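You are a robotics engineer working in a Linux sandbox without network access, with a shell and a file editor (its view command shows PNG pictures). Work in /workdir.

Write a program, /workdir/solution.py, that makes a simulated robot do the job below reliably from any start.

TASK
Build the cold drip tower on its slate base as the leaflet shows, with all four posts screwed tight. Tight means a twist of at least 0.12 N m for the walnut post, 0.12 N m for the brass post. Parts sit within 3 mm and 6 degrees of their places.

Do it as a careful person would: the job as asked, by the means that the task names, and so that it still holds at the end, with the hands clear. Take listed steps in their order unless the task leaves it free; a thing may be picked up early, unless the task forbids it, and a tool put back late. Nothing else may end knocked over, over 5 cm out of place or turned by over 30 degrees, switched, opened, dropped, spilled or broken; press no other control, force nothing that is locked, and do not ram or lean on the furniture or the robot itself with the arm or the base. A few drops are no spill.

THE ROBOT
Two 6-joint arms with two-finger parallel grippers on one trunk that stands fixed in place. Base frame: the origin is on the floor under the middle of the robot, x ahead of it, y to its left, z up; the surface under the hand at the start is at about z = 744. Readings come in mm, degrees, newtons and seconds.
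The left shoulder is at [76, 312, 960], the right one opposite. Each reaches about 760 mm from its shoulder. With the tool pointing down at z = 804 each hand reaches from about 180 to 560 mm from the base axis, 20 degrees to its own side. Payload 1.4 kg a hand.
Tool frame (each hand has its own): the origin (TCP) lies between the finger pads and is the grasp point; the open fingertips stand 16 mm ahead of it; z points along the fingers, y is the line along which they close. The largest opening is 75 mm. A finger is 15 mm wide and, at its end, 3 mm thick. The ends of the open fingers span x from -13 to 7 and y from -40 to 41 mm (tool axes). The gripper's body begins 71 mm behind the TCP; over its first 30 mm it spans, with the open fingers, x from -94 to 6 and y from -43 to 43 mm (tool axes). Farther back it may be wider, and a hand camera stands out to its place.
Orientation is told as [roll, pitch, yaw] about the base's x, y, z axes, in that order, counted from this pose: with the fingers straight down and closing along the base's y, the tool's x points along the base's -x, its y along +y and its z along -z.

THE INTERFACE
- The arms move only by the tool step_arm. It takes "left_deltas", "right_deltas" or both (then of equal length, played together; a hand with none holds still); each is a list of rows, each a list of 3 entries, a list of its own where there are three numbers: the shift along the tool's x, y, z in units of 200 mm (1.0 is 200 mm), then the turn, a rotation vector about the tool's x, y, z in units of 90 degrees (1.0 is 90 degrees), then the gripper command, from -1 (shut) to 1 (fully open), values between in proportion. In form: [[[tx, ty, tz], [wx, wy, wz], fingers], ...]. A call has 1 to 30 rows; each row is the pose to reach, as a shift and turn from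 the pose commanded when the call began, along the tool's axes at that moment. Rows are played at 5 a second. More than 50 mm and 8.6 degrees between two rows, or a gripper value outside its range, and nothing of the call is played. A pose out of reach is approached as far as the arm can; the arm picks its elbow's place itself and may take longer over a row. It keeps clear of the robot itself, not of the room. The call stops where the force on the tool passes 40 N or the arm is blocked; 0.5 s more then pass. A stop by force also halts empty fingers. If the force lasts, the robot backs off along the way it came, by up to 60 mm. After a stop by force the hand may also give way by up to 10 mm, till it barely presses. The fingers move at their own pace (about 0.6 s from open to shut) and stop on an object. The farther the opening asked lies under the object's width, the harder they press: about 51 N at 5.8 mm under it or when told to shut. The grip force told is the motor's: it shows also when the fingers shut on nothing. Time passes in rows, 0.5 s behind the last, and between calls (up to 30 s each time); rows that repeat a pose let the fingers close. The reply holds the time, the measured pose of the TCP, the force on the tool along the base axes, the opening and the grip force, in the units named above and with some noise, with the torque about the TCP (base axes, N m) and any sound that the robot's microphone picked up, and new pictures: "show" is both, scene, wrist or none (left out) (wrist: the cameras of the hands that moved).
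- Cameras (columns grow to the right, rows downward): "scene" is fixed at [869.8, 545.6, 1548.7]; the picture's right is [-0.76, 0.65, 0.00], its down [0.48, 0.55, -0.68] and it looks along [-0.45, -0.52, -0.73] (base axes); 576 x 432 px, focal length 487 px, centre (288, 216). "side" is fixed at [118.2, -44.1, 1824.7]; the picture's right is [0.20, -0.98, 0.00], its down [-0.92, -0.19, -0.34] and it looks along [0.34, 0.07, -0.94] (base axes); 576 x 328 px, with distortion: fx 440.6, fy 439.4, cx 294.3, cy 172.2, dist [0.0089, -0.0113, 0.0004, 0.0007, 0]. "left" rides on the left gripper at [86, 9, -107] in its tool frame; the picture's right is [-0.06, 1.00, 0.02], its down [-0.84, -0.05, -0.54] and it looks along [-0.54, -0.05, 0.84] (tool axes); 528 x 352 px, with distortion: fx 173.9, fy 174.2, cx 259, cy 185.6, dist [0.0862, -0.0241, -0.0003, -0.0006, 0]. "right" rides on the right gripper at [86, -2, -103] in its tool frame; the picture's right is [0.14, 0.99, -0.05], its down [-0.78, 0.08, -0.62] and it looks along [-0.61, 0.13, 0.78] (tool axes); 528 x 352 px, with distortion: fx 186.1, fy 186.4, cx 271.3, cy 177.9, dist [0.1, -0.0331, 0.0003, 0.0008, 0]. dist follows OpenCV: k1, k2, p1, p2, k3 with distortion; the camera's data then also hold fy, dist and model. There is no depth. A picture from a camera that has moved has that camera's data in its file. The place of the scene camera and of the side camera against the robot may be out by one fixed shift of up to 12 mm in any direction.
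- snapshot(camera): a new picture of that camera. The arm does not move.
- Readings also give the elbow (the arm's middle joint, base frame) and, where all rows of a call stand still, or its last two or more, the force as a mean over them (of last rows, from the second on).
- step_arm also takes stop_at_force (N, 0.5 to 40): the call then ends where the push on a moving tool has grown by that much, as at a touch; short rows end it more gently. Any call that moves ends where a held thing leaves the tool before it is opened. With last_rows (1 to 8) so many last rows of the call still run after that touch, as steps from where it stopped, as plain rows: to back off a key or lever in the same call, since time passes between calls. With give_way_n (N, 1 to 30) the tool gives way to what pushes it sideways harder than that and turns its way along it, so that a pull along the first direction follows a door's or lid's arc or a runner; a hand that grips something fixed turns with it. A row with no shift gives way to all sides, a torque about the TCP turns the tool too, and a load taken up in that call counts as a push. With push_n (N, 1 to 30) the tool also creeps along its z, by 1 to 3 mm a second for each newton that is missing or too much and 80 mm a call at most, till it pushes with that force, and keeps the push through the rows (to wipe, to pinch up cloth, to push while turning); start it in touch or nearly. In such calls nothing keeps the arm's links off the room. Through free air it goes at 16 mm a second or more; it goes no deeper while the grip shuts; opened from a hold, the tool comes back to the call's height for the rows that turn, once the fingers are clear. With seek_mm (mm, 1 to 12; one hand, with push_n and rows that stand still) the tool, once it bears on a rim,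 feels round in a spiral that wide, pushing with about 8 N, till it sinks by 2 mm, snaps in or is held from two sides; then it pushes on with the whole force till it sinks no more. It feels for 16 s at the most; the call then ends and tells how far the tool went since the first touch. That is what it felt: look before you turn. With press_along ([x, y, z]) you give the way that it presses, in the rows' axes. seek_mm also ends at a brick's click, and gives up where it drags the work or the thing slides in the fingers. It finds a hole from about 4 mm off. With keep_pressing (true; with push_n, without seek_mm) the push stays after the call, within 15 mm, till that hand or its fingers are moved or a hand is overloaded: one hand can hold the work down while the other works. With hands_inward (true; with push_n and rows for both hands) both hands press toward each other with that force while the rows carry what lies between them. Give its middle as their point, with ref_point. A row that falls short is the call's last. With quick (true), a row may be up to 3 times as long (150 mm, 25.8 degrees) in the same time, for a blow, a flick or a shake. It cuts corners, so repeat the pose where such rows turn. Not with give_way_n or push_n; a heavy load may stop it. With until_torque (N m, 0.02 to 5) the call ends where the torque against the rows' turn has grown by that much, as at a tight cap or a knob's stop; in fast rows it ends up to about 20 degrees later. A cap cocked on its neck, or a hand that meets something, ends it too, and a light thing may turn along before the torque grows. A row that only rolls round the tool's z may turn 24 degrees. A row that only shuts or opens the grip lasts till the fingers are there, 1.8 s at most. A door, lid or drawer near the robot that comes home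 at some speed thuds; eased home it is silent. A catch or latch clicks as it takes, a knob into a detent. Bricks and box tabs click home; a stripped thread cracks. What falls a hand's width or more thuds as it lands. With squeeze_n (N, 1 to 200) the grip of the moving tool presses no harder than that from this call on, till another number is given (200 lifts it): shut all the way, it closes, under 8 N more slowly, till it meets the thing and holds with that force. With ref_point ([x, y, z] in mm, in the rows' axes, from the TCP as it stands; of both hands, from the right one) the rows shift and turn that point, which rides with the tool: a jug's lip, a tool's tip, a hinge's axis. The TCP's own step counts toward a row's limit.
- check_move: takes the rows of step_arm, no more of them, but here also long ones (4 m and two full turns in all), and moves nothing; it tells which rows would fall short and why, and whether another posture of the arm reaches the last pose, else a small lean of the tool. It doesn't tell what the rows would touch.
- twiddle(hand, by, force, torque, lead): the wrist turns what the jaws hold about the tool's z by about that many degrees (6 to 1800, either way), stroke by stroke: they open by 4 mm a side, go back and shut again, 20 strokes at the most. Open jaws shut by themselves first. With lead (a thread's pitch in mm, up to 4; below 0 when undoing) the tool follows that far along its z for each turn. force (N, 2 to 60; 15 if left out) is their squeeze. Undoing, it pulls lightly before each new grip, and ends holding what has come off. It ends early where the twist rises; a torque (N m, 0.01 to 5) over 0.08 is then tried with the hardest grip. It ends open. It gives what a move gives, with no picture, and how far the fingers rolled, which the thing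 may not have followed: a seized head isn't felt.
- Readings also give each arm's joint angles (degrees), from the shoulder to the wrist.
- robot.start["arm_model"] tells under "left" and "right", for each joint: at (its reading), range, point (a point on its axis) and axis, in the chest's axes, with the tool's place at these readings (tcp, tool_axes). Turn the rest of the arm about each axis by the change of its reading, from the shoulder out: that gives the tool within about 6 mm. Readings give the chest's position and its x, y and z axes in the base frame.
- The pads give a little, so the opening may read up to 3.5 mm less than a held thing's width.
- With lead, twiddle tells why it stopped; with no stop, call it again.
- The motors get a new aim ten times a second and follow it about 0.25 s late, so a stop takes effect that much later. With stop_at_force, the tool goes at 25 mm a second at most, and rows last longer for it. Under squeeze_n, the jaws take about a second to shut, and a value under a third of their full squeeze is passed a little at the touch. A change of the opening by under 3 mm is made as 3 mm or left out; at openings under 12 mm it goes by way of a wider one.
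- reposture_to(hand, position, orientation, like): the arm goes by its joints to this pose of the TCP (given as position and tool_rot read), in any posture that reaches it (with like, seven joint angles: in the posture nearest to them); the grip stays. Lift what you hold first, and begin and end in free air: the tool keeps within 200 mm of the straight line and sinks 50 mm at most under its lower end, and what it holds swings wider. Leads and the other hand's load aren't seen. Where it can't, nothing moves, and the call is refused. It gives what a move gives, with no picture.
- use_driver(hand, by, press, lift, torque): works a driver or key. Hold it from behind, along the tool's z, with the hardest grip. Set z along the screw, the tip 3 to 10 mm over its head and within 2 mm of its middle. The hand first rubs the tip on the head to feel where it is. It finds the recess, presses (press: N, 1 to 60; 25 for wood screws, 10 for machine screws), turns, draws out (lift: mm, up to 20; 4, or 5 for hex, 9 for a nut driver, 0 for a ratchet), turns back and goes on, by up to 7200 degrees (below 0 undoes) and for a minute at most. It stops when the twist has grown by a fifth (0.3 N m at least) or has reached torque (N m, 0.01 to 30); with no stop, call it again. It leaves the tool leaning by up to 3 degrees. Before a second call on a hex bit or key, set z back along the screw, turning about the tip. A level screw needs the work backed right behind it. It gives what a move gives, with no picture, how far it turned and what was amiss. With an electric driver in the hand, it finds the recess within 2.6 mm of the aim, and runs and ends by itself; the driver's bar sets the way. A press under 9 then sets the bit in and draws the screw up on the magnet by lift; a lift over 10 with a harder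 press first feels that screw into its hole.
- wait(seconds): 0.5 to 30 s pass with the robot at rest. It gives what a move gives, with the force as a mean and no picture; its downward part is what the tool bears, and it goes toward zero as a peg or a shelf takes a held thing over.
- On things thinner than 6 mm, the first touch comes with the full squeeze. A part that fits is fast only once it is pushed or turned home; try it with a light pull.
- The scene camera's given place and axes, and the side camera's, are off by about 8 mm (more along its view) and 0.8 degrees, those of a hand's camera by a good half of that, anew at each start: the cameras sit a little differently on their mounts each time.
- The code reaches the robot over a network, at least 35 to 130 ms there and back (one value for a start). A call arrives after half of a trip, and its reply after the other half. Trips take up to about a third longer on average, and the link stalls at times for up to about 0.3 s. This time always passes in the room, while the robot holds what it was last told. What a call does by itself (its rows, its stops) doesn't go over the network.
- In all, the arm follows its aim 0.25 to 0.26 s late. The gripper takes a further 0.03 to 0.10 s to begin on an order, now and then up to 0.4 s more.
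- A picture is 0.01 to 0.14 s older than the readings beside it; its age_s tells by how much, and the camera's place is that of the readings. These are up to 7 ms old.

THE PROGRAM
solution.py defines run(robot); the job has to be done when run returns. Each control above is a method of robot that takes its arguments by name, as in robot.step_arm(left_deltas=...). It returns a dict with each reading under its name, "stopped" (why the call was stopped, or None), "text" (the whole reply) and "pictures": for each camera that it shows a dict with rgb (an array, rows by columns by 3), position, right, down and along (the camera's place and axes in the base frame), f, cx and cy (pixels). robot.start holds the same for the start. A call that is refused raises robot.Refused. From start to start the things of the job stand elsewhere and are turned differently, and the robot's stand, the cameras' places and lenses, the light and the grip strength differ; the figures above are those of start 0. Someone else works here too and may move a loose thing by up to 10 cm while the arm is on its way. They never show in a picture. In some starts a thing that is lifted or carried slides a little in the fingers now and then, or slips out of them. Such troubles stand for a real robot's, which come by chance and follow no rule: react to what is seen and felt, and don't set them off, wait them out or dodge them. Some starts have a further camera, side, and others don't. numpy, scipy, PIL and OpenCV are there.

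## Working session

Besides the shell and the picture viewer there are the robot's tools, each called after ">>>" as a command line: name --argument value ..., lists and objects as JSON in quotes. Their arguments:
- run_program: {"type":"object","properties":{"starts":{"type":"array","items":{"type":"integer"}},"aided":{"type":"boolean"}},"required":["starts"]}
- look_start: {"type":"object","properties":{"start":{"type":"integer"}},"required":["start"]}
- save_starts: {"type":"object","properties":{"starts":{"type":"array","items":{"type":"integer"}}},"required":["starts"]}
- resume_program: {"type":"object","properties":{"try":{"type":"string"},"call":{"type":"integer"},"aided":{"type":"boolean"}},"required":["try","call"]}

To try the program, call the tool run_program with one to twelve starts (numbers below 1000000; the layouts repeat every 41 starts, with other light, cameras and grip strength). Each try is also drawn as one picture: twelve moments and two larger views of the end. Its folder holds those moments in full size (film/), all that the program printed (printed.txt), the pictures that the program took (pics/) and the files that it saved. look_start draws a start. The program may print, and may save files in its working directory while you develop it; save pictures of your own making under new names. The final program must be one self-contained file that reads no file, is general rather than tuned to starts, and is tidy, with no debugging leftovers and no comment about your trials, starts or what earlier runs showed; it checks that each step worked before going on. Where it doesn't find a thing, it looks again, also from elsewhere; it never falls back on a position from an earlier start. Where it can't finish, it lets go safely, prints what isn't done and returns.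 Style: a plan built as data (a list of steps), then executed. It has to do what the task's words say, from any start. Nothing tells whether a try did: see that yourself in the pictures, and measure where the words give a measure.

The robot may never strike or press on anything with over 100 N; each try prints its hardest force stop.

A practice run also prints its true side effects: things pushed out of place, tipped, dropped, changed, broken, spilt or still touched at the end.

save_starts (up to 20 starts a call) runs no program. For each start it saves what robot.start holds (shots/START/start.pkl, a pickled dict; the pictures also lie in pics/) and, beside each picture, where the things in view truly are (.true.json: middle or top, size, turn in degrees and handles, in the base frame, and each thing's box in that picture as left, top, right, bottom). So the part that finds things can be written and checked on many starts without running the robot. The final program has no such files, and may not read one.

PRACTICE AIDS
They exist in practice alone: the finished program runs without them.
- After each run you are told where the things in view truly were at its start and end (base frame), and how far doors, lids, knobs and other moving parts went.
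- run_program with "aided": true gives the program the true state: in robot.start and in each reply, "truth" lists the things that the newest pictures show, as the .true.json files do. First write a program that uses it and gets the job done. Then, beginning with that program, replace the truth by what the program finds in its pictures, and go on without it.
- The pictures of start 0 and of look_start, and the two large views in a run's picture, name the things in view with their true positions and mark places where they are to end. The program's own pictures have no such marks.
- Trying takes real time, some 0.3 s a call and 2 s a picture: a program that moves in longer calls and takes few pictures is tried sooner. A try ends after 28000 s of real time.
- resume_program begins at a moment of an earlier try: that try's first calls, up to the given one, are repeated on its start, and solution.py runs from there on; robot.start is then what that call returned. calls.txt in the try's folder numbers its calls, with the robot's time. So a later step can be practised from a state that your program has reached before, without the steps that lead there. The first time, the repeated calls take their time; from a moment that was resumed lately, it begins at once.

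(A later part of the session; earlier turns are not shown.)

```bash
cd /workdir && ls runs | tail -8 && wc -l src/*.py dev/*.py && cat src/a_geometry.py src/b_shapes.py
```

```text
012_start81
013_start81
014_start81
015_start81
016_start43
016_start52
016_start69
016_start81
   200 src/a_geometry.py
   298 src/b_shapes.py
   524 src/c_vision.py
   360 src/d_finding.py
   146 src/e_motion.py
   291 src/f_planning.py
    37 src/g_plan.py
   142 src/h_looking.py
   339 src/i_building.py
    15 dev/a3.py
    52 dev/boxpnp.py
     4 dev/build.py
    10 dev/calls.py
     4 dev/ck.py
    89 dev/dlib.py
    14 dev/e1.py
    32 dev/e2.py
    31 dev/e3.py
    32 dev/e4.py
    14 dev/e5.py
    26 dev/fake.py
    59 dev/fitfinger.py
    47 dev/fitk.py
     1 dev/lim.py
     8 dev/mont.py
    59 dev/off.py
    18 dev/plot.py
    17 dev/rect.py
    43 dev/sba.py
  2353 dev/sol.py
     8 dev/sub.py
    15 dev/t1.py
    19 dev/t10.py
    36 dev/t11.py
    32 dev/t12.py
    10 dev/t13.py
    23 dev/t2.py
     7 dev/t3.py
     9 dev/t4.py
    18 dev/t5.py
    29 dev/t6.py
    13 dev/t7.py
    19 dev/t8.py
    18 dev/t9.py
    22 dev/view.py
    31 dev/x1.py
    22 dev/x2.py
    22 dev/x3.py
    88 dev/xlib.py
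  5706 total
"""Builds the cold drip tower on its slate base.

The hand cameras calibrate the arms and locate the parts by fitting shape models
to edges. PLAN lists the leaflet's steps; each is carried out and then checked.
Lengths are in mm, angles in degrees, poses are 4 x 4 matrices in the base frame.
"""
from copy import copy
from dataclasses import dataclass
from itertools import combinations, product

import cv2
import numpy as np
from scipy.spatial import cKDTree
from scipy.spatial.transform import Rotation

# ---------------------------------------------------------------- geometry

RAD = np.pi / 180
EX, EY, EZ = np.eye(3)


class Failed(Exception):
    """An action did not have the result it was meant to have."""


class Missed(Failed):
    """The pictures do not show a thing where it is believed to be."""

    def __init__(self, thing):
        super().__init__(f"the {thing.shape.name} is not seen where it should be")
        self.thing = thing


def norm(v):
    return np.sqrt(np.sum(np.square(v), axis=-1))


def unit(v):
    return v / np.maximum(norm(v), 1e-12)[..., None]


def shift(offset):
    offset = np.asarray(offset, float)
    pose = np.tile(np.eye(4), offset.shape[:-1] + (1, 1))
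    pose[..., :3, 3] = offset
    return pose


def turn(axis, angle=1.0):
    vector = np.asarray(angle, float)[..., None] * axis * RAD
    pose = shift(np.zeros_like(vector))
    matrix = Rotation.from_rotvec(vector.reshape(-1, 3)).as_matrix()
    pose[..., :3, :3] = matrix.reshape(vector.shape + (3,))
    return pose


def inverse(pose):
    return np.linalg.inv(pose)


def attitude_of(pose):
    return shift(-pose[..., :3, 3]) @ pose


def rotated(pose, vectors):
    return np.asarray(vectors, float) @ np.swapaxes(pose[..., :3, :3], -1, -2)


def placed(pose, points):
    origin = pose[..., :3, 3]
    return rotated(pose, points) + (origin if np.ndim(points) == 1 else origin[..., None, :])


def raised(pose, height):
    return shift(np.multiply.outer(height, EZ)) @ pose


def backed(tool, distance):
    return tool @ shift(np.multiply.outer(distance, -EZ))


def twisted(pose, twist):
    """The pose shifted by twist[:3] and turned about its origin by twist[3:]."""
    result = turn(twist[..., 3:]) @ pose
    result[..., :3, 3] = pose[..., :3, 3] + twist[..., :3]
    return result


def twist_between(start, end):
    angle = Rotation.from_matrix(end[:3, :3] @ start[:3, :3].T).as_rotvec() / RAD
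    return np.r_[end[:3, 3] - start[:3, 3], angle]


def twist_transfer(source, target):
    """Matrix that restates a twist about one point as a twist about another."""
    matrix = np.eye(6)
    matrix[:3, 3:] = np.cross(np.eye(3), target - source).T * RAD
    return matrix


def lean(pose):
    return np.arccos(np.clip(pose[..., 2, 2], -1, 1)) / RAD


def is_lying(pose):
    return 45 < lean(pose) < 135


def heading(vector):
    return np.arctan2(vector[..., 1], vector[..., 0]) / RAD


def aligned(pose, direction):
    """The pose turned by the least angle that points its z along the direction."""
    axis = np.cross(pose[:3, 2], direction)
    angle = np.arctan2(norm(axis), pose[:3, 2] @ direction) / RAD
    return twisted(pose, np.r_[0, 0, 0, unit(axis) * angle])


# -------------------------------------------------------------- kinematics

SIDE = {"left": 1, "right": -1}
OTHER = {"left": "right", "right": "left"}
STANDS = {hand: shift((60, 300 * side, 960)) for hand, side in SIDE.items()}
JOINT_AXES = np.array([EZ, EY, EY, EY, EZ, EX])
LINKS = np.array([(0, 0, 0), (20, 0, 0), (0, 0, 264), (245, 0, 60), (74, 0, 0), (0, 0, 0)])
FLANGE = shift((166.25, 0, -44)) @ turn(EY, 90)
JOINT_LOW = np.array([-140, -88, -74, -88, -88, -118])
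JOINT_HIGH = np.array([140, 118, 85, 88, 88, 118])
FULL_OPENING = 75.0
LINK_MASSES = [(1, 1.3, (0, 0, 132)), (2, 1.0, (122, 0, 45)), (3, 0.45, (60, 0, 45)),
               (4, 0.4, (20, 0, 0)), (5, 0.7, (75, 0, -5))]


def link_frames(stand, joints):
    """Frames of the six links and of the tool."""
    frames = [stand]
    for k in range(6):
        frames.append(frames[-1] @ shift(LINKS[k]) @ turn(JOINT_AXES[k], joints[..., k]))
    return np.stack(frames[1:] + [frames[-1] @ FLANGE], axis=-3)


def forward(stand, joints):
    return link_frames(stand, joints)[..., 6, :, :]


def backward(stand, pose):
    """Joint angles for a tool pose; beyond reach the elbow ends outside its range."""
    wrist = inverse(stand) @ pose @ inverse(FLANGE)
    centre = wrist[..., :3, 3]
    swing = heading(centre)
    m = turn(EZ, -swing) @ wrist
    pitch = np.arctan2(-m[..., 2, 0], m[..., 0, 0])
    x = norm(centre[..., :2]) - LINKS[1, 0] - LINKS[4, 0] * np.cos(pitch)
    z = centre[..., 2] + LINKS[4, 0] * np.sin(pitch)
    upper, lower = norm(LINKS[2]), norm(LINKS[3])
    bend = np.arccos(np.clip((x * x + z * z - upper ** 2 - lower ** 2) / (2 * upper * lower), -1, 1))
    lift = np.arctan2(x, z) - np.arctan2(lower * np.sin(bend), upper + lower * np.cos(bend))
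    elbow = bend - np.arctan2(LINKS[3, 0], LINKS[3, 2])
    return np.stack([swing * RAD, lift, elbow, pitch - lift - elbow,
                     np.arcsin(np.clip(m[..., 1, 0], -1, 1)),
                     np.arctan2(-m[..., 1, 2], m[..., 1, 1])], axis=-1) / RAD


def joint_room(joints):
    return np.minimum(joints - JOINT_LOW, JOINT_HIGH - joints).min(axis=-1)


def jacobian(frames):
    """Twist of the tool for one degree at each joint."""
    axes = np.einsum("kij,kj->ki", frames[:6, :3, :3], JOINT_AXES)
    return np.r_[np.cross(axes, frames[6, :3, 3] - frames[:6, :3, 3]).T * RAD, axes.T]


def gravity_torques(joints):
    frames = link_frames(np.eye(4), joints)
    levers = np.cross(np.einsum("kij,kj->ki", frames[:6, :3, :3], JOINT_AXES), EZ)
    torques = np.zeros(6)
    for link, mass, centre in LINK_MASSES:
        moments = np.sum((placed(frames[link], centre) - frames[:6, :3, 3]) * levers, axis=1)
        torques[:link + 1] += 0.00981 * mass * moments[:link + 1]
    return torques


def read_pose(hand, reply):
    roll, pitch, yaw = reply[hand + "_tool_rot"]
    attitude = turn(EZ, yaw) @ turn(EY, pitch) @ turn(EX, roll) @ turn(EY, 180)
    return shift(reply[hand + "_position"]) @ attitude


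def read_joints(hand, reply):
    """The joint readings, sharpened by the finer reading of the tool's pose."""
    told, side = reply[hand + "_joint angles"], SIDE[hand]
    joints = np.array([-side * told[0], told[1], told[3] - 90, told[4],
                       side * (told[5] - 90), -side * told[6]])
    weights = np.repeat([0.3, 1.0], 3)
    frames = link_frames(STANDS[hand], joints)
    slope = jacobian(frames) * weights[:, None]
    miss = twist_between(frames[6], read_pose(hand, reply)) * weights
    return joints + np.linalg.solve(slope.T @ slope + np.eye(6), slope.T @ miss)
# ------------------------------------------------------------------ shapes

EDGE_STEP = 2.5
FACETS = 12


def prism(x, low, high):
    """Bounding planes of a cone's frustum between two (radius, height) pairs."""
    (r0, z0), (r1, z1) = low, high
    out, up = unit(np.array([z1 - z0, r0 - r1], float))
    a = np.arange(FACETS) * 2 * np.pi / FACETS
    sides = np.c_[out * np.cos(a), out * np.sin(a), np.full(FACETS, up),
                  -out * (0.966 * r0 + x * np.cos(a)) - up * z0]
    return np.r_[sides, [[0, 0, -1, z0], [0, 0, 1, -z1]]]


def block(low, high):
    """Bounding planes of a box."""
    return np.resize(np.r_[np.c_[-np.eye(3), low], np.c_[np.eye(3), np.negative(high)]], (FACETS + 2, 4))


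def depth_outside(solids, points):
    """How far each point lies outside each convex solid."""
    flat = solids.reshape(-1, 4).astype(np.float32)
    heights = flat[:, :3] @ points.reshape(-1, 3).T.astype(np.float32) + flat[:, 3:]
    depth = heights.reshape(len(solids), FACETS + 2, points.size // 3).max(axis=1)
    return depth.T.reshape(points.shape[:-1] + (len(solids),))


def hidden(solids, points, eye, slack=0.25):
    """Whether a solid lies between each point and the eye."""
    flat = solids.reshape(-1, 4).astype(np.float32)
    shape = (len(solids), FACETS + 2, points.size // 3)
    start = flat[:, :3] @ points.reshape(-1, 3).T.astype(np.float32) + flat[:, 3:] + slack
    rate = flat[:, :3] @ (eye - points).reshape(-1, 3).T.astype(np.float32)
    crossing = -start / np.where(rate == 0, 1e-9, rate)
    enter = np.where(rate < 0, crossing, 0).reshape(shape).max(axis=1, initial=0)
    leave = np.where(rate >= 0, crossing, 1).reshape(shape).min(axis=1, initial=1)
    return (enter < leave).any(axis=0).reshape(points.shape[:-1])


def outside(gaps):
    """Signed distance from a box, given the gaps to it along its axes."""
    return norm(np.maximum(gaps, 0)) + np.minimum(gaps.max(axis=-1), 0)


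def straight_edge(start, end, face, other_face):
    """Edge samples: point, tangent and the spans of the two faces that meet there."""
    start, end = np.array(start, float), np.array(end, float)
    count = max(1, int(norm(end - start) / EDGE_STEP) - 1)
    points = start + np.outer(np.arange(1, count + 1) / (count + 1), end - start)
    return np.stack(np.broadcast_arrays(points, unit(end - start), face, other_face), axis=1)


def round_edge(x, corner, before, after):
    count = max(8, int(2 * np.pi * corner[0] / EDGE_STEP))
    a = np.arange(count) * 2 * np.pi / count
    out = np.c_[np.cos(a), np.sin(a), 0 * a]
    point, face, other_face = (out * r + EZ * z for r, z in (corner, before, after))
    return np.stack([point + EX * x, np.cross(EZ, out), face - point, other_face - point], axis=1)


class Shape:
    """Edges, smooth flanks and solids of a part, with its foot at the origin."""

    def __init__(self, name, clear=False):
        self.name, self.clear = name, clear
        self.edges = np.zeros((0, 4, 3))
        self.tubes = np.zeros(0)
        self.flanks = np.zeros((0, 5))
        self.solids = np.zeros((0, FACETS + 2, 4))
        self.sleeves = np.zeros((0, 5))
        self.box = self.mouth = None
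        self.round = True
        self.paint = []

    def _add_edges(self, edges, tube=0.0):
        self.edges = np.r_[self.edges, edges]
        self.tubes = np.r_[self.tubes, np.full(len(edges), tube)]
        self.height = self.edges[:, 0, 2].max()
        self.radius = norm(self.edges[:, 0, :2]).max()

    def turned(self, *profile, at=(0,)):
        """Add a turned piece; its (radius, height) profile runs up the outside, then inward."""
        bore = profile[-1][0] or -np.inf
        for x in at:
            for before, corner, after in zip(((0, profile[0][1]),) + profile, profile, profile[1:]):
                self._add_edges(round_edge(x, corner, before, after))
            for (r0, z0), (r1, z1) in zip(profile, profile[1:]):
                if z1 > z0:
                    count = max(1, int((z1 - z0) / EDGE_STEP) - 1)
                    facing = unit(np.array([z1 - z0, r0 - r1], float))
                    self.flanks = np.r_[self.flanks, [
                        (x, r0 + t * (r1 - r0), z0 + t * (z1 - z0), *facing)
                        for t in np.arange(1, count + 1) / (count + 1)]]
                    self.solids = np.r_[self.solids, [prism(x, (r0, z0), (r1, z1))]]
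                    self.sleeves = np.r_[self.sleeves, [(x, min(bore, r0 - 2), max(r0, r1), z0, z1)]]
        return self

    def slab(self, length, width, height, holes=()):
        self.round, self.box = False, np.array([length, width, height]) / 2
        corners = np.array([(1, 1, 0), (-1, 1, 0), (-1, -1, 0), (1, -1, 0)]) * (length / 2, width / 2, 0)
        up = EZ * height
        for k in range(4):
            a, b, c = corners[k], corners[k - 1], corners[k - 2]
            self._add_edges(straight_edge(a, b, c - b, up))
            self._add_edges(straight_edge(a + up, b + up, c - b, -up))
            self._add_edges(straight_edge(b, b + up, a - b, c - b))
        for x, radius in holes:
            self._add_edges(round_edge(x, (radius, height), (radius + 9, height), (radius, 0)))
        self.solids = np.r_[self.solids, [block(corners[2], corners[0] + up)]]
        return self

    def dished(self, *profile):
        """Add the edges inside a hollow; the profile runs inward from its mouth."""
        self.mouth = profile[0][0]
        for before, corner, after in zip(profile, profile[1:], profile[2:]):
            self._add_edges(round_edge(0, corner, before, after))
        return self

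    def hoop(self, radius, height, tube):
        for side in (-1, 1):
            self._add_edges(round_edge(0, *[(radius, height)] * 3), side * tube)
        self.sleeves = np.r_[self.sleeves, [(0, radius - tube, radius + tube, height - tube, height + tube)]]
        return self

    def painted(self, colour, heights, radius=0.0, spots=None):
        """Note the colour that shows at these heights, on a circle or at the given spots."""
        if spots is None:
            spots = turn(EZ, np.arange(0, 360, 60 if radius else 360))[:, :2, 0] * radius
        self.paint.append((colour, np.array([(*spot, z) for spot in spots for z in heights], float)))
        return self

    def distance(self, points):
        x, inner, outer, low, high = self.sleeves.T
        r, z = np.hypot(points[..., :1] - x, points[..., 1:2]), points[..., 2:]
        gaps = np.stack([np.maximum(inner - r, r - outer), np.maximum(low - z, z - high)], axis=-1)
        nearest = outside(gaps).min(axis=-1, initial=np.inf)
        return nearest if self.round else np.minimum(nearest, outside(np.abs(points - self.box * EZ) - self.box))

    def balls(self):
        """Small spheres (x, y, z, radius) spread over the part's surface."""
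        x, r, z = self.flanks[:, :3].T
        rays = turn(EZ, np.arange(0, 360, 30))[:, None, :3, 0]
        points = np.r_[self.edges[:, 0], np.concatenate(rays * r[:, None] + np.c_[x, 0 * x, z])]
        chosen = np.unique(np.floor(points / (18, 18, 10)), axis=0, return_index=True)[1]
        return np.c_[points[chosen], np.ones(len(chosen))]

    def outline(self, eyes, stride=1):
        """Edge samples as seen from each eye, and which of them the part does not hide."""
        eyes = eyes[:, None]
        edges = np.tile(self.edges[::stride], (len(eyes), 1, 1, 1))
        if self.tubes.any():
            bulge = unit(np.cross(edges[:, :, 1], eyes - edges[:, :, 0])) * self.tubes[::stride, None]
            edges += bulge[:, :, None] * np.array([1, 0, -2, -2])[:, None]
        x, r, z, out, up = self.flanks[::stride].T
        relative = eyes - np.outer(x, EX)
        grazing = (r + up / out * (z - relative[..., 2])) / np.maximum(norm(relative[..., :2]), 1e-6)
        samples, exists = [edges], [np.ones(edges.shape[:2], bool)]
        for side in (-1, 1):
            a = heading(relative) * RAD + side * np.arccos(np.clip(grazing, -1, 1))
            ray = np.stack([np.cos(a), np.sin(a), 0 * a], axis=-1)
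            radial = ray * r[:, None]
            samples.append(np.stack([radial + np.outer(x, EX) + np.outer(z, EZ),
                                     np.outer(out, EZ) - ray * up[:, None], -2 * radial, -2 * radial], axis=2))
            exists.append(np.abs(grazing) < 0.95)
        samples = np.concatenate(samples, axis=1)
        points = samples[:, :, 0]
        seen = ~hidden(self.solids, points, eyes)
        if self.mouth:
            sight = eyes - points
            crossing = points + sight * (self.height - points[..., 2:]) / np.maximum(sight[..., 2:], 1e-3)
            seen |= norm(crossing[..., :2]) < self.mouth
        return samples, np.concatenate(exists, axis=1) & seen


BASE_TOP, WALNUT_TOP, BRASS_TOP, DECK_TOP = 19.6, 97.0, 100.0, 12.0
WALNUT_X, BRASS_X = 72.0, 50.0

# Brightness, redness and yellowness against the table's grey: the spread, then the usual shades.
COLOURS = {
    "table": [(0.16, 0.03, 0.04), (0, 0, 0)],
    "board": [(0.2, 0.06, 0.09), (0.1, 0.24, 0.39)],
    "slate": [(0.17, 0.04, 0.05), (-0.55, 0, -0.02)],
    "black": [(0.28, 0.06, 0.07), (-0.85, 0.04, 0.02)],
    "walnut": [(0.24, 0.09, 0.11), (-0.4, 0.35, 0.2)],
    "turned walnut": [(0.3, 0.09, 0.17), (-1.05, 0.48, 0.48), (-0.6, 0.38, 0.28)],
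    "cork": [(0.17, 0.06, 0.1), (0.06, 0.31, 0.44)],
    "glass": [(0.22, 0.1, 0.18), (0, 0.08, 0.15)],
    "amber": [(0.3, 0.17, 0.28), (-0.6, 0.55, 0.53)],
    "blue": [(0.25, 0.07, 0.14), (-0.48, -0.16, -0.17)],
    "white": [(0.14, 0.04, 0.05), (0.6, 0.05, 0.06), (0.33, 0.02, 0.06)],
    "steel": [(0.33, 0.05, 0.07), (0.5, 0.03, 0.03)],
    "red": [(0.28, 0.2, 0.14), (-0.15, 0.85, 0)],
    "brass": [(0.35, 0.12, 0.28), (0.1, 0.22, 0.9), (-0.35, 0.3, 1.05), (-0.85, 0.43, 1.55), (-1.3, 0.55, 2)],
    "beech": [(0.35, 0.12, 0.2), (-0.3, 0.45, 0.55)],
}

BOARD = (Shape("board").slab(270.5, 270.5, 10).painted("board", [10], spots=product((-120, -45, 45, 120), repeat=2))
         .painted("table", [0], spots=[(x, y) for a in (-152, 152) for b in (-90, 90) for x, y in ((a, b), (b, a))]))
BASE = (Shape("slate base").slab(190, 120, BASE_TOP).hoop(31.5, 21.6, 1.45)
        .turned((3.5, BASE_TOP), (3.5, 30.5), (0, 30.5), at=(-WALNUT_X, WALNUT_X))
        .painted("slate", [17], spots=product((-80, -40, 0, 40, 80), (-47, 47))))
LONG_DECK = (Shape("long deck").slab(170, 58, DECK_TOP, [(0, 19.2), (-WALNUT_X, 5.2), (WALNUT_X, 5.2)])
             .turned((3.5, DECK_TOP), (3.5, 22.7), (0, 22.7), at=(-BRASS_X, BRASS_X))
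             .painted("walnut", [9], spots=product((-75, -38, 38, 75), (-18, 18))))
SHORT_DECK = (Shape("short deck").slab(128, 58, DECK_TOP, [(0, 19.2), (-BRASS_X, 4.1), (BRASS_X, 4.1)])
              .painted("walnut", [9], spots=product((-55, -28, 28, 55), (-18, 18))))
COASTER = Shape("cork coaster").turned((28.4, 0), (28.5, 8.6), (0, 8.6)).painted("cork", [7], 20)
WALNUT_POST = (Shape("walnut post").turned((9.9, 0), (9.9, WALNUT_TOP), (4.7, WALNUT_TOP), (4.6, 107.5), (0, 107.5))
               .painted("turned walnut", [16, 48, 80]))
BRASS_POST = (Shape("brass post").turned((9, 0), (9, BRASS_TOP), (3.8, BRASS_TOP), (3.8, 123), (0, 123))
              .painted("brass", [16, 48, 80]))
SERVER = Shape("glass server", clear=True).turned((26.9, 0), (27.9, 69.5), (25.5, 69.5)).painted("glass", [24, 48])
RING = (Shape("seat ring").turned((18.5, 0), (19, 7.5), (23.9, 7.5), (23.9, 16), (14.8, 16), (14.8, 0))
        .painted("black", [12], 19.5))
AMBER_GLASS = (Shape("amber glass", clear=True).turned((13.6, 0), (14, 13.4), (27, 13.4), (27, 65.7), (24.5, 65.7))
               .painted("amber", [24, 48]))
BLUE_GLASS = (Shape("blue glass", clear=True).turned((13.6, 0), (14, 13.4), (27, 13.4), (27, 79.7), (24.5, 79.7))
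              .painted("blue", [24, 48]))
FILTER = (Shape("white filter").turned((22.3, 0), (22.8, 5.6), (2.5, 5.6), (2.5, 29.7), (6.9, 29.7), (6.7, 40), (0, 40))
          .painted("white", [4], 15))
SPREADER = (Shape("drip spreader").turned((23.2, 0), (23.5, 4.2), (27.7, 4.2), (28, 14.4), (24.8, 14.4), (24.8, 8))
            .dished((24.8, 14.4), (24.1, 5.5), (2.5, 2.5), (0, -4)).painted("steel", [8], 14))
NOZZLE = (Shape("drip nozzle").turned((5.8, 0), (6.6, 27), (11.6, 27), (11.6, 29.2), (2.3, 29.2), (2.3, 66.7),
                                      (7.5, 66.7), (7.3, 77.5), (0, 77.5))
          .painted("red", [72]).painted("brass", [16, 24]))
COVER = (Shape("walnut cover").turned((23.6, 0), (24, 4.5), (27.3, 4.5), (27.6, 12.9), (7.5, 12.9), (6.6, 25.5), (0, 25.5))
         .painted("walnut", [10], 19).painted("brass", [20]))
FINIAL = Shape("brass finial").turned((9, 0), (9.2, 19.2), (5, 25), (0, 25)).painted("brass", [8, 16])
HOLDER = Shape("wooden holder").turned((15.2, 0), (15.3, 26), (7.2, 26), (7.2, 0)).painted("beech", [16], 10)

# The three ridges of the finger on +y, from its root to its tip.
FINGER_INNER = np.array([(5, 3, -52), (5, 0.5, -11.8), (5, 0, 16)])
FINGER_OUTER = np.array([(5.1, 24.2, -52), (5, 7.6, -11.8), (5, 2.7, 16)])
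FINGER_BACK = np.array([(-54.5, 2.6, -38), (-18.7, 0.2, 1.2), (-5.2, 0.1, 16)])


def finger_edges(opening):
    """Edge samples of both fingers in the tool's frame."""
    edges = [straight_edge((4, -1, 16.5), (4, 3, 16.5), -9 * EZ, -9 * EZ)]
    for k in range(2):
        edges.append(straight_edge(*FINGER_OUTER[k:k + 2], -9 * EY, -9 * EY))
        edges.append(straight_edge(*FINGER_BACK[k:k + 2], 9 * EY, 9 * EY))
    edges = np.concatenate(edges)
    edges[:, 0, 1] += opening / 2
    return np.r_[edges, edges * (1, -1, 1)]


def gripper_hulls(opening):
    """Corner points of the convex pieces of the gripper that its own camera sees."""
    hulls = [np.array(list(product((-94, 8), (-48, 48), (-92, -53)))),
             np.array(list(product((-70, -14), (-30, 30), (-135, -92))))]
    for side in (1, -1):
        root = list(product((-94, 7), (3, 25), (-70, -50)))
        for corners in (np.r_[FINGER_INNER, FINGER_OUTER, FINGER_BACK, [(-72, 3, -55)]], root):
            hulls.append((corners + EY * opening / 2) * (1, side, 1))
    return hulls


def ball_row(start, end, count):
    return np.linspace(start, end, count)


FINGER_BALLS = np.concatenate([
    ball_row((4, 1.4, 14, 2), (-4, 1.4, 14, 2), 3), ball_row((3.5, 2, 8.5, 2.6), (-9, 1.5, 8.5, 2.4), 4),
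    ball_row((2.5, 2.6, 2, 3.3), (-15, 1.8, 2, 2.7), 4), ball_row((2, 3.3, -5.5, 4), (-21, 2.2, -5.5, 3.2), 4),
    ball_row((0.5, 4.5, -14, 5.2), (-28, 3, -14, 4), 4), ball_row((-1, 7, -24, 7), (-36, 4, -24, 5.5), 4),
    ball_row((-3, 10, -37, 9.5), (-46, 7, -37, 7.5), 4), ball_row((-4, 15, -55, 11), (-82, 12, -60, 10), 5)])
BODY_BALLS = np.concatenate(
    [ball_row((x, -30, -74, 14), (x, 30, -74, 14), 4) for x in (-8, -80)]
    + [ball_row((-26, y, -74, 14), (-62, y, -74, 14), 3) for y in (-30, 30)]
    + [list(product((1, -89), (-38, 38), [-68], [7])), ball_row((-44, 0, -100, 31), (-44, 0, -180, 31), 4),
       [(-80, 0, -98, 16)]])
ARM_BALLS = [(1, ball_row((0, 0, 90, 50), (0, 0, 264, 55), 3)),
             (2, ball_row((30, 0, 55, 48), (245, 0, 60, 42), 5)),
             (3, np.array([(35, 0, 0, 38), (74, 0, 62, 42), (35, 0, 50, 36)]))]


def hand_balls(opening, camera):
    """Spheres (x, y, z, radius) that cover the gripper and its camera, in the tool's frame."""
    finger = FINGER_BALLS + (0, opening / 2, 0, 0)
    housing = placed(camera, (0, 0, -12))
    bracket = ball_row((-10, 0, -122, 6), (*housing, 6), 8)[:-1]
    return np.r_[finger, finger * (1, -1, 1, 1), BODY_BALLS, bracket, [(*housing, 18)]]


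HAND_BALL_COUNT = len(hand_balls(0, np.eye(4)))


def moved_balls(pose, balls):
    centres = placed(pose, balls[:, :3])
    return np.concatenate([centres, np.broadcast_to(balls[:, 3:], centres.shape[:-1] + (1,))], axis=-1)


def arm_balls(frames, tool_balls):
    return np.concatenate([moved_balls(frames[..., link, :, :], balls)
                           for link, balls in ARM_BALLS + [(6, tool_balls)]], axis=-2)
```

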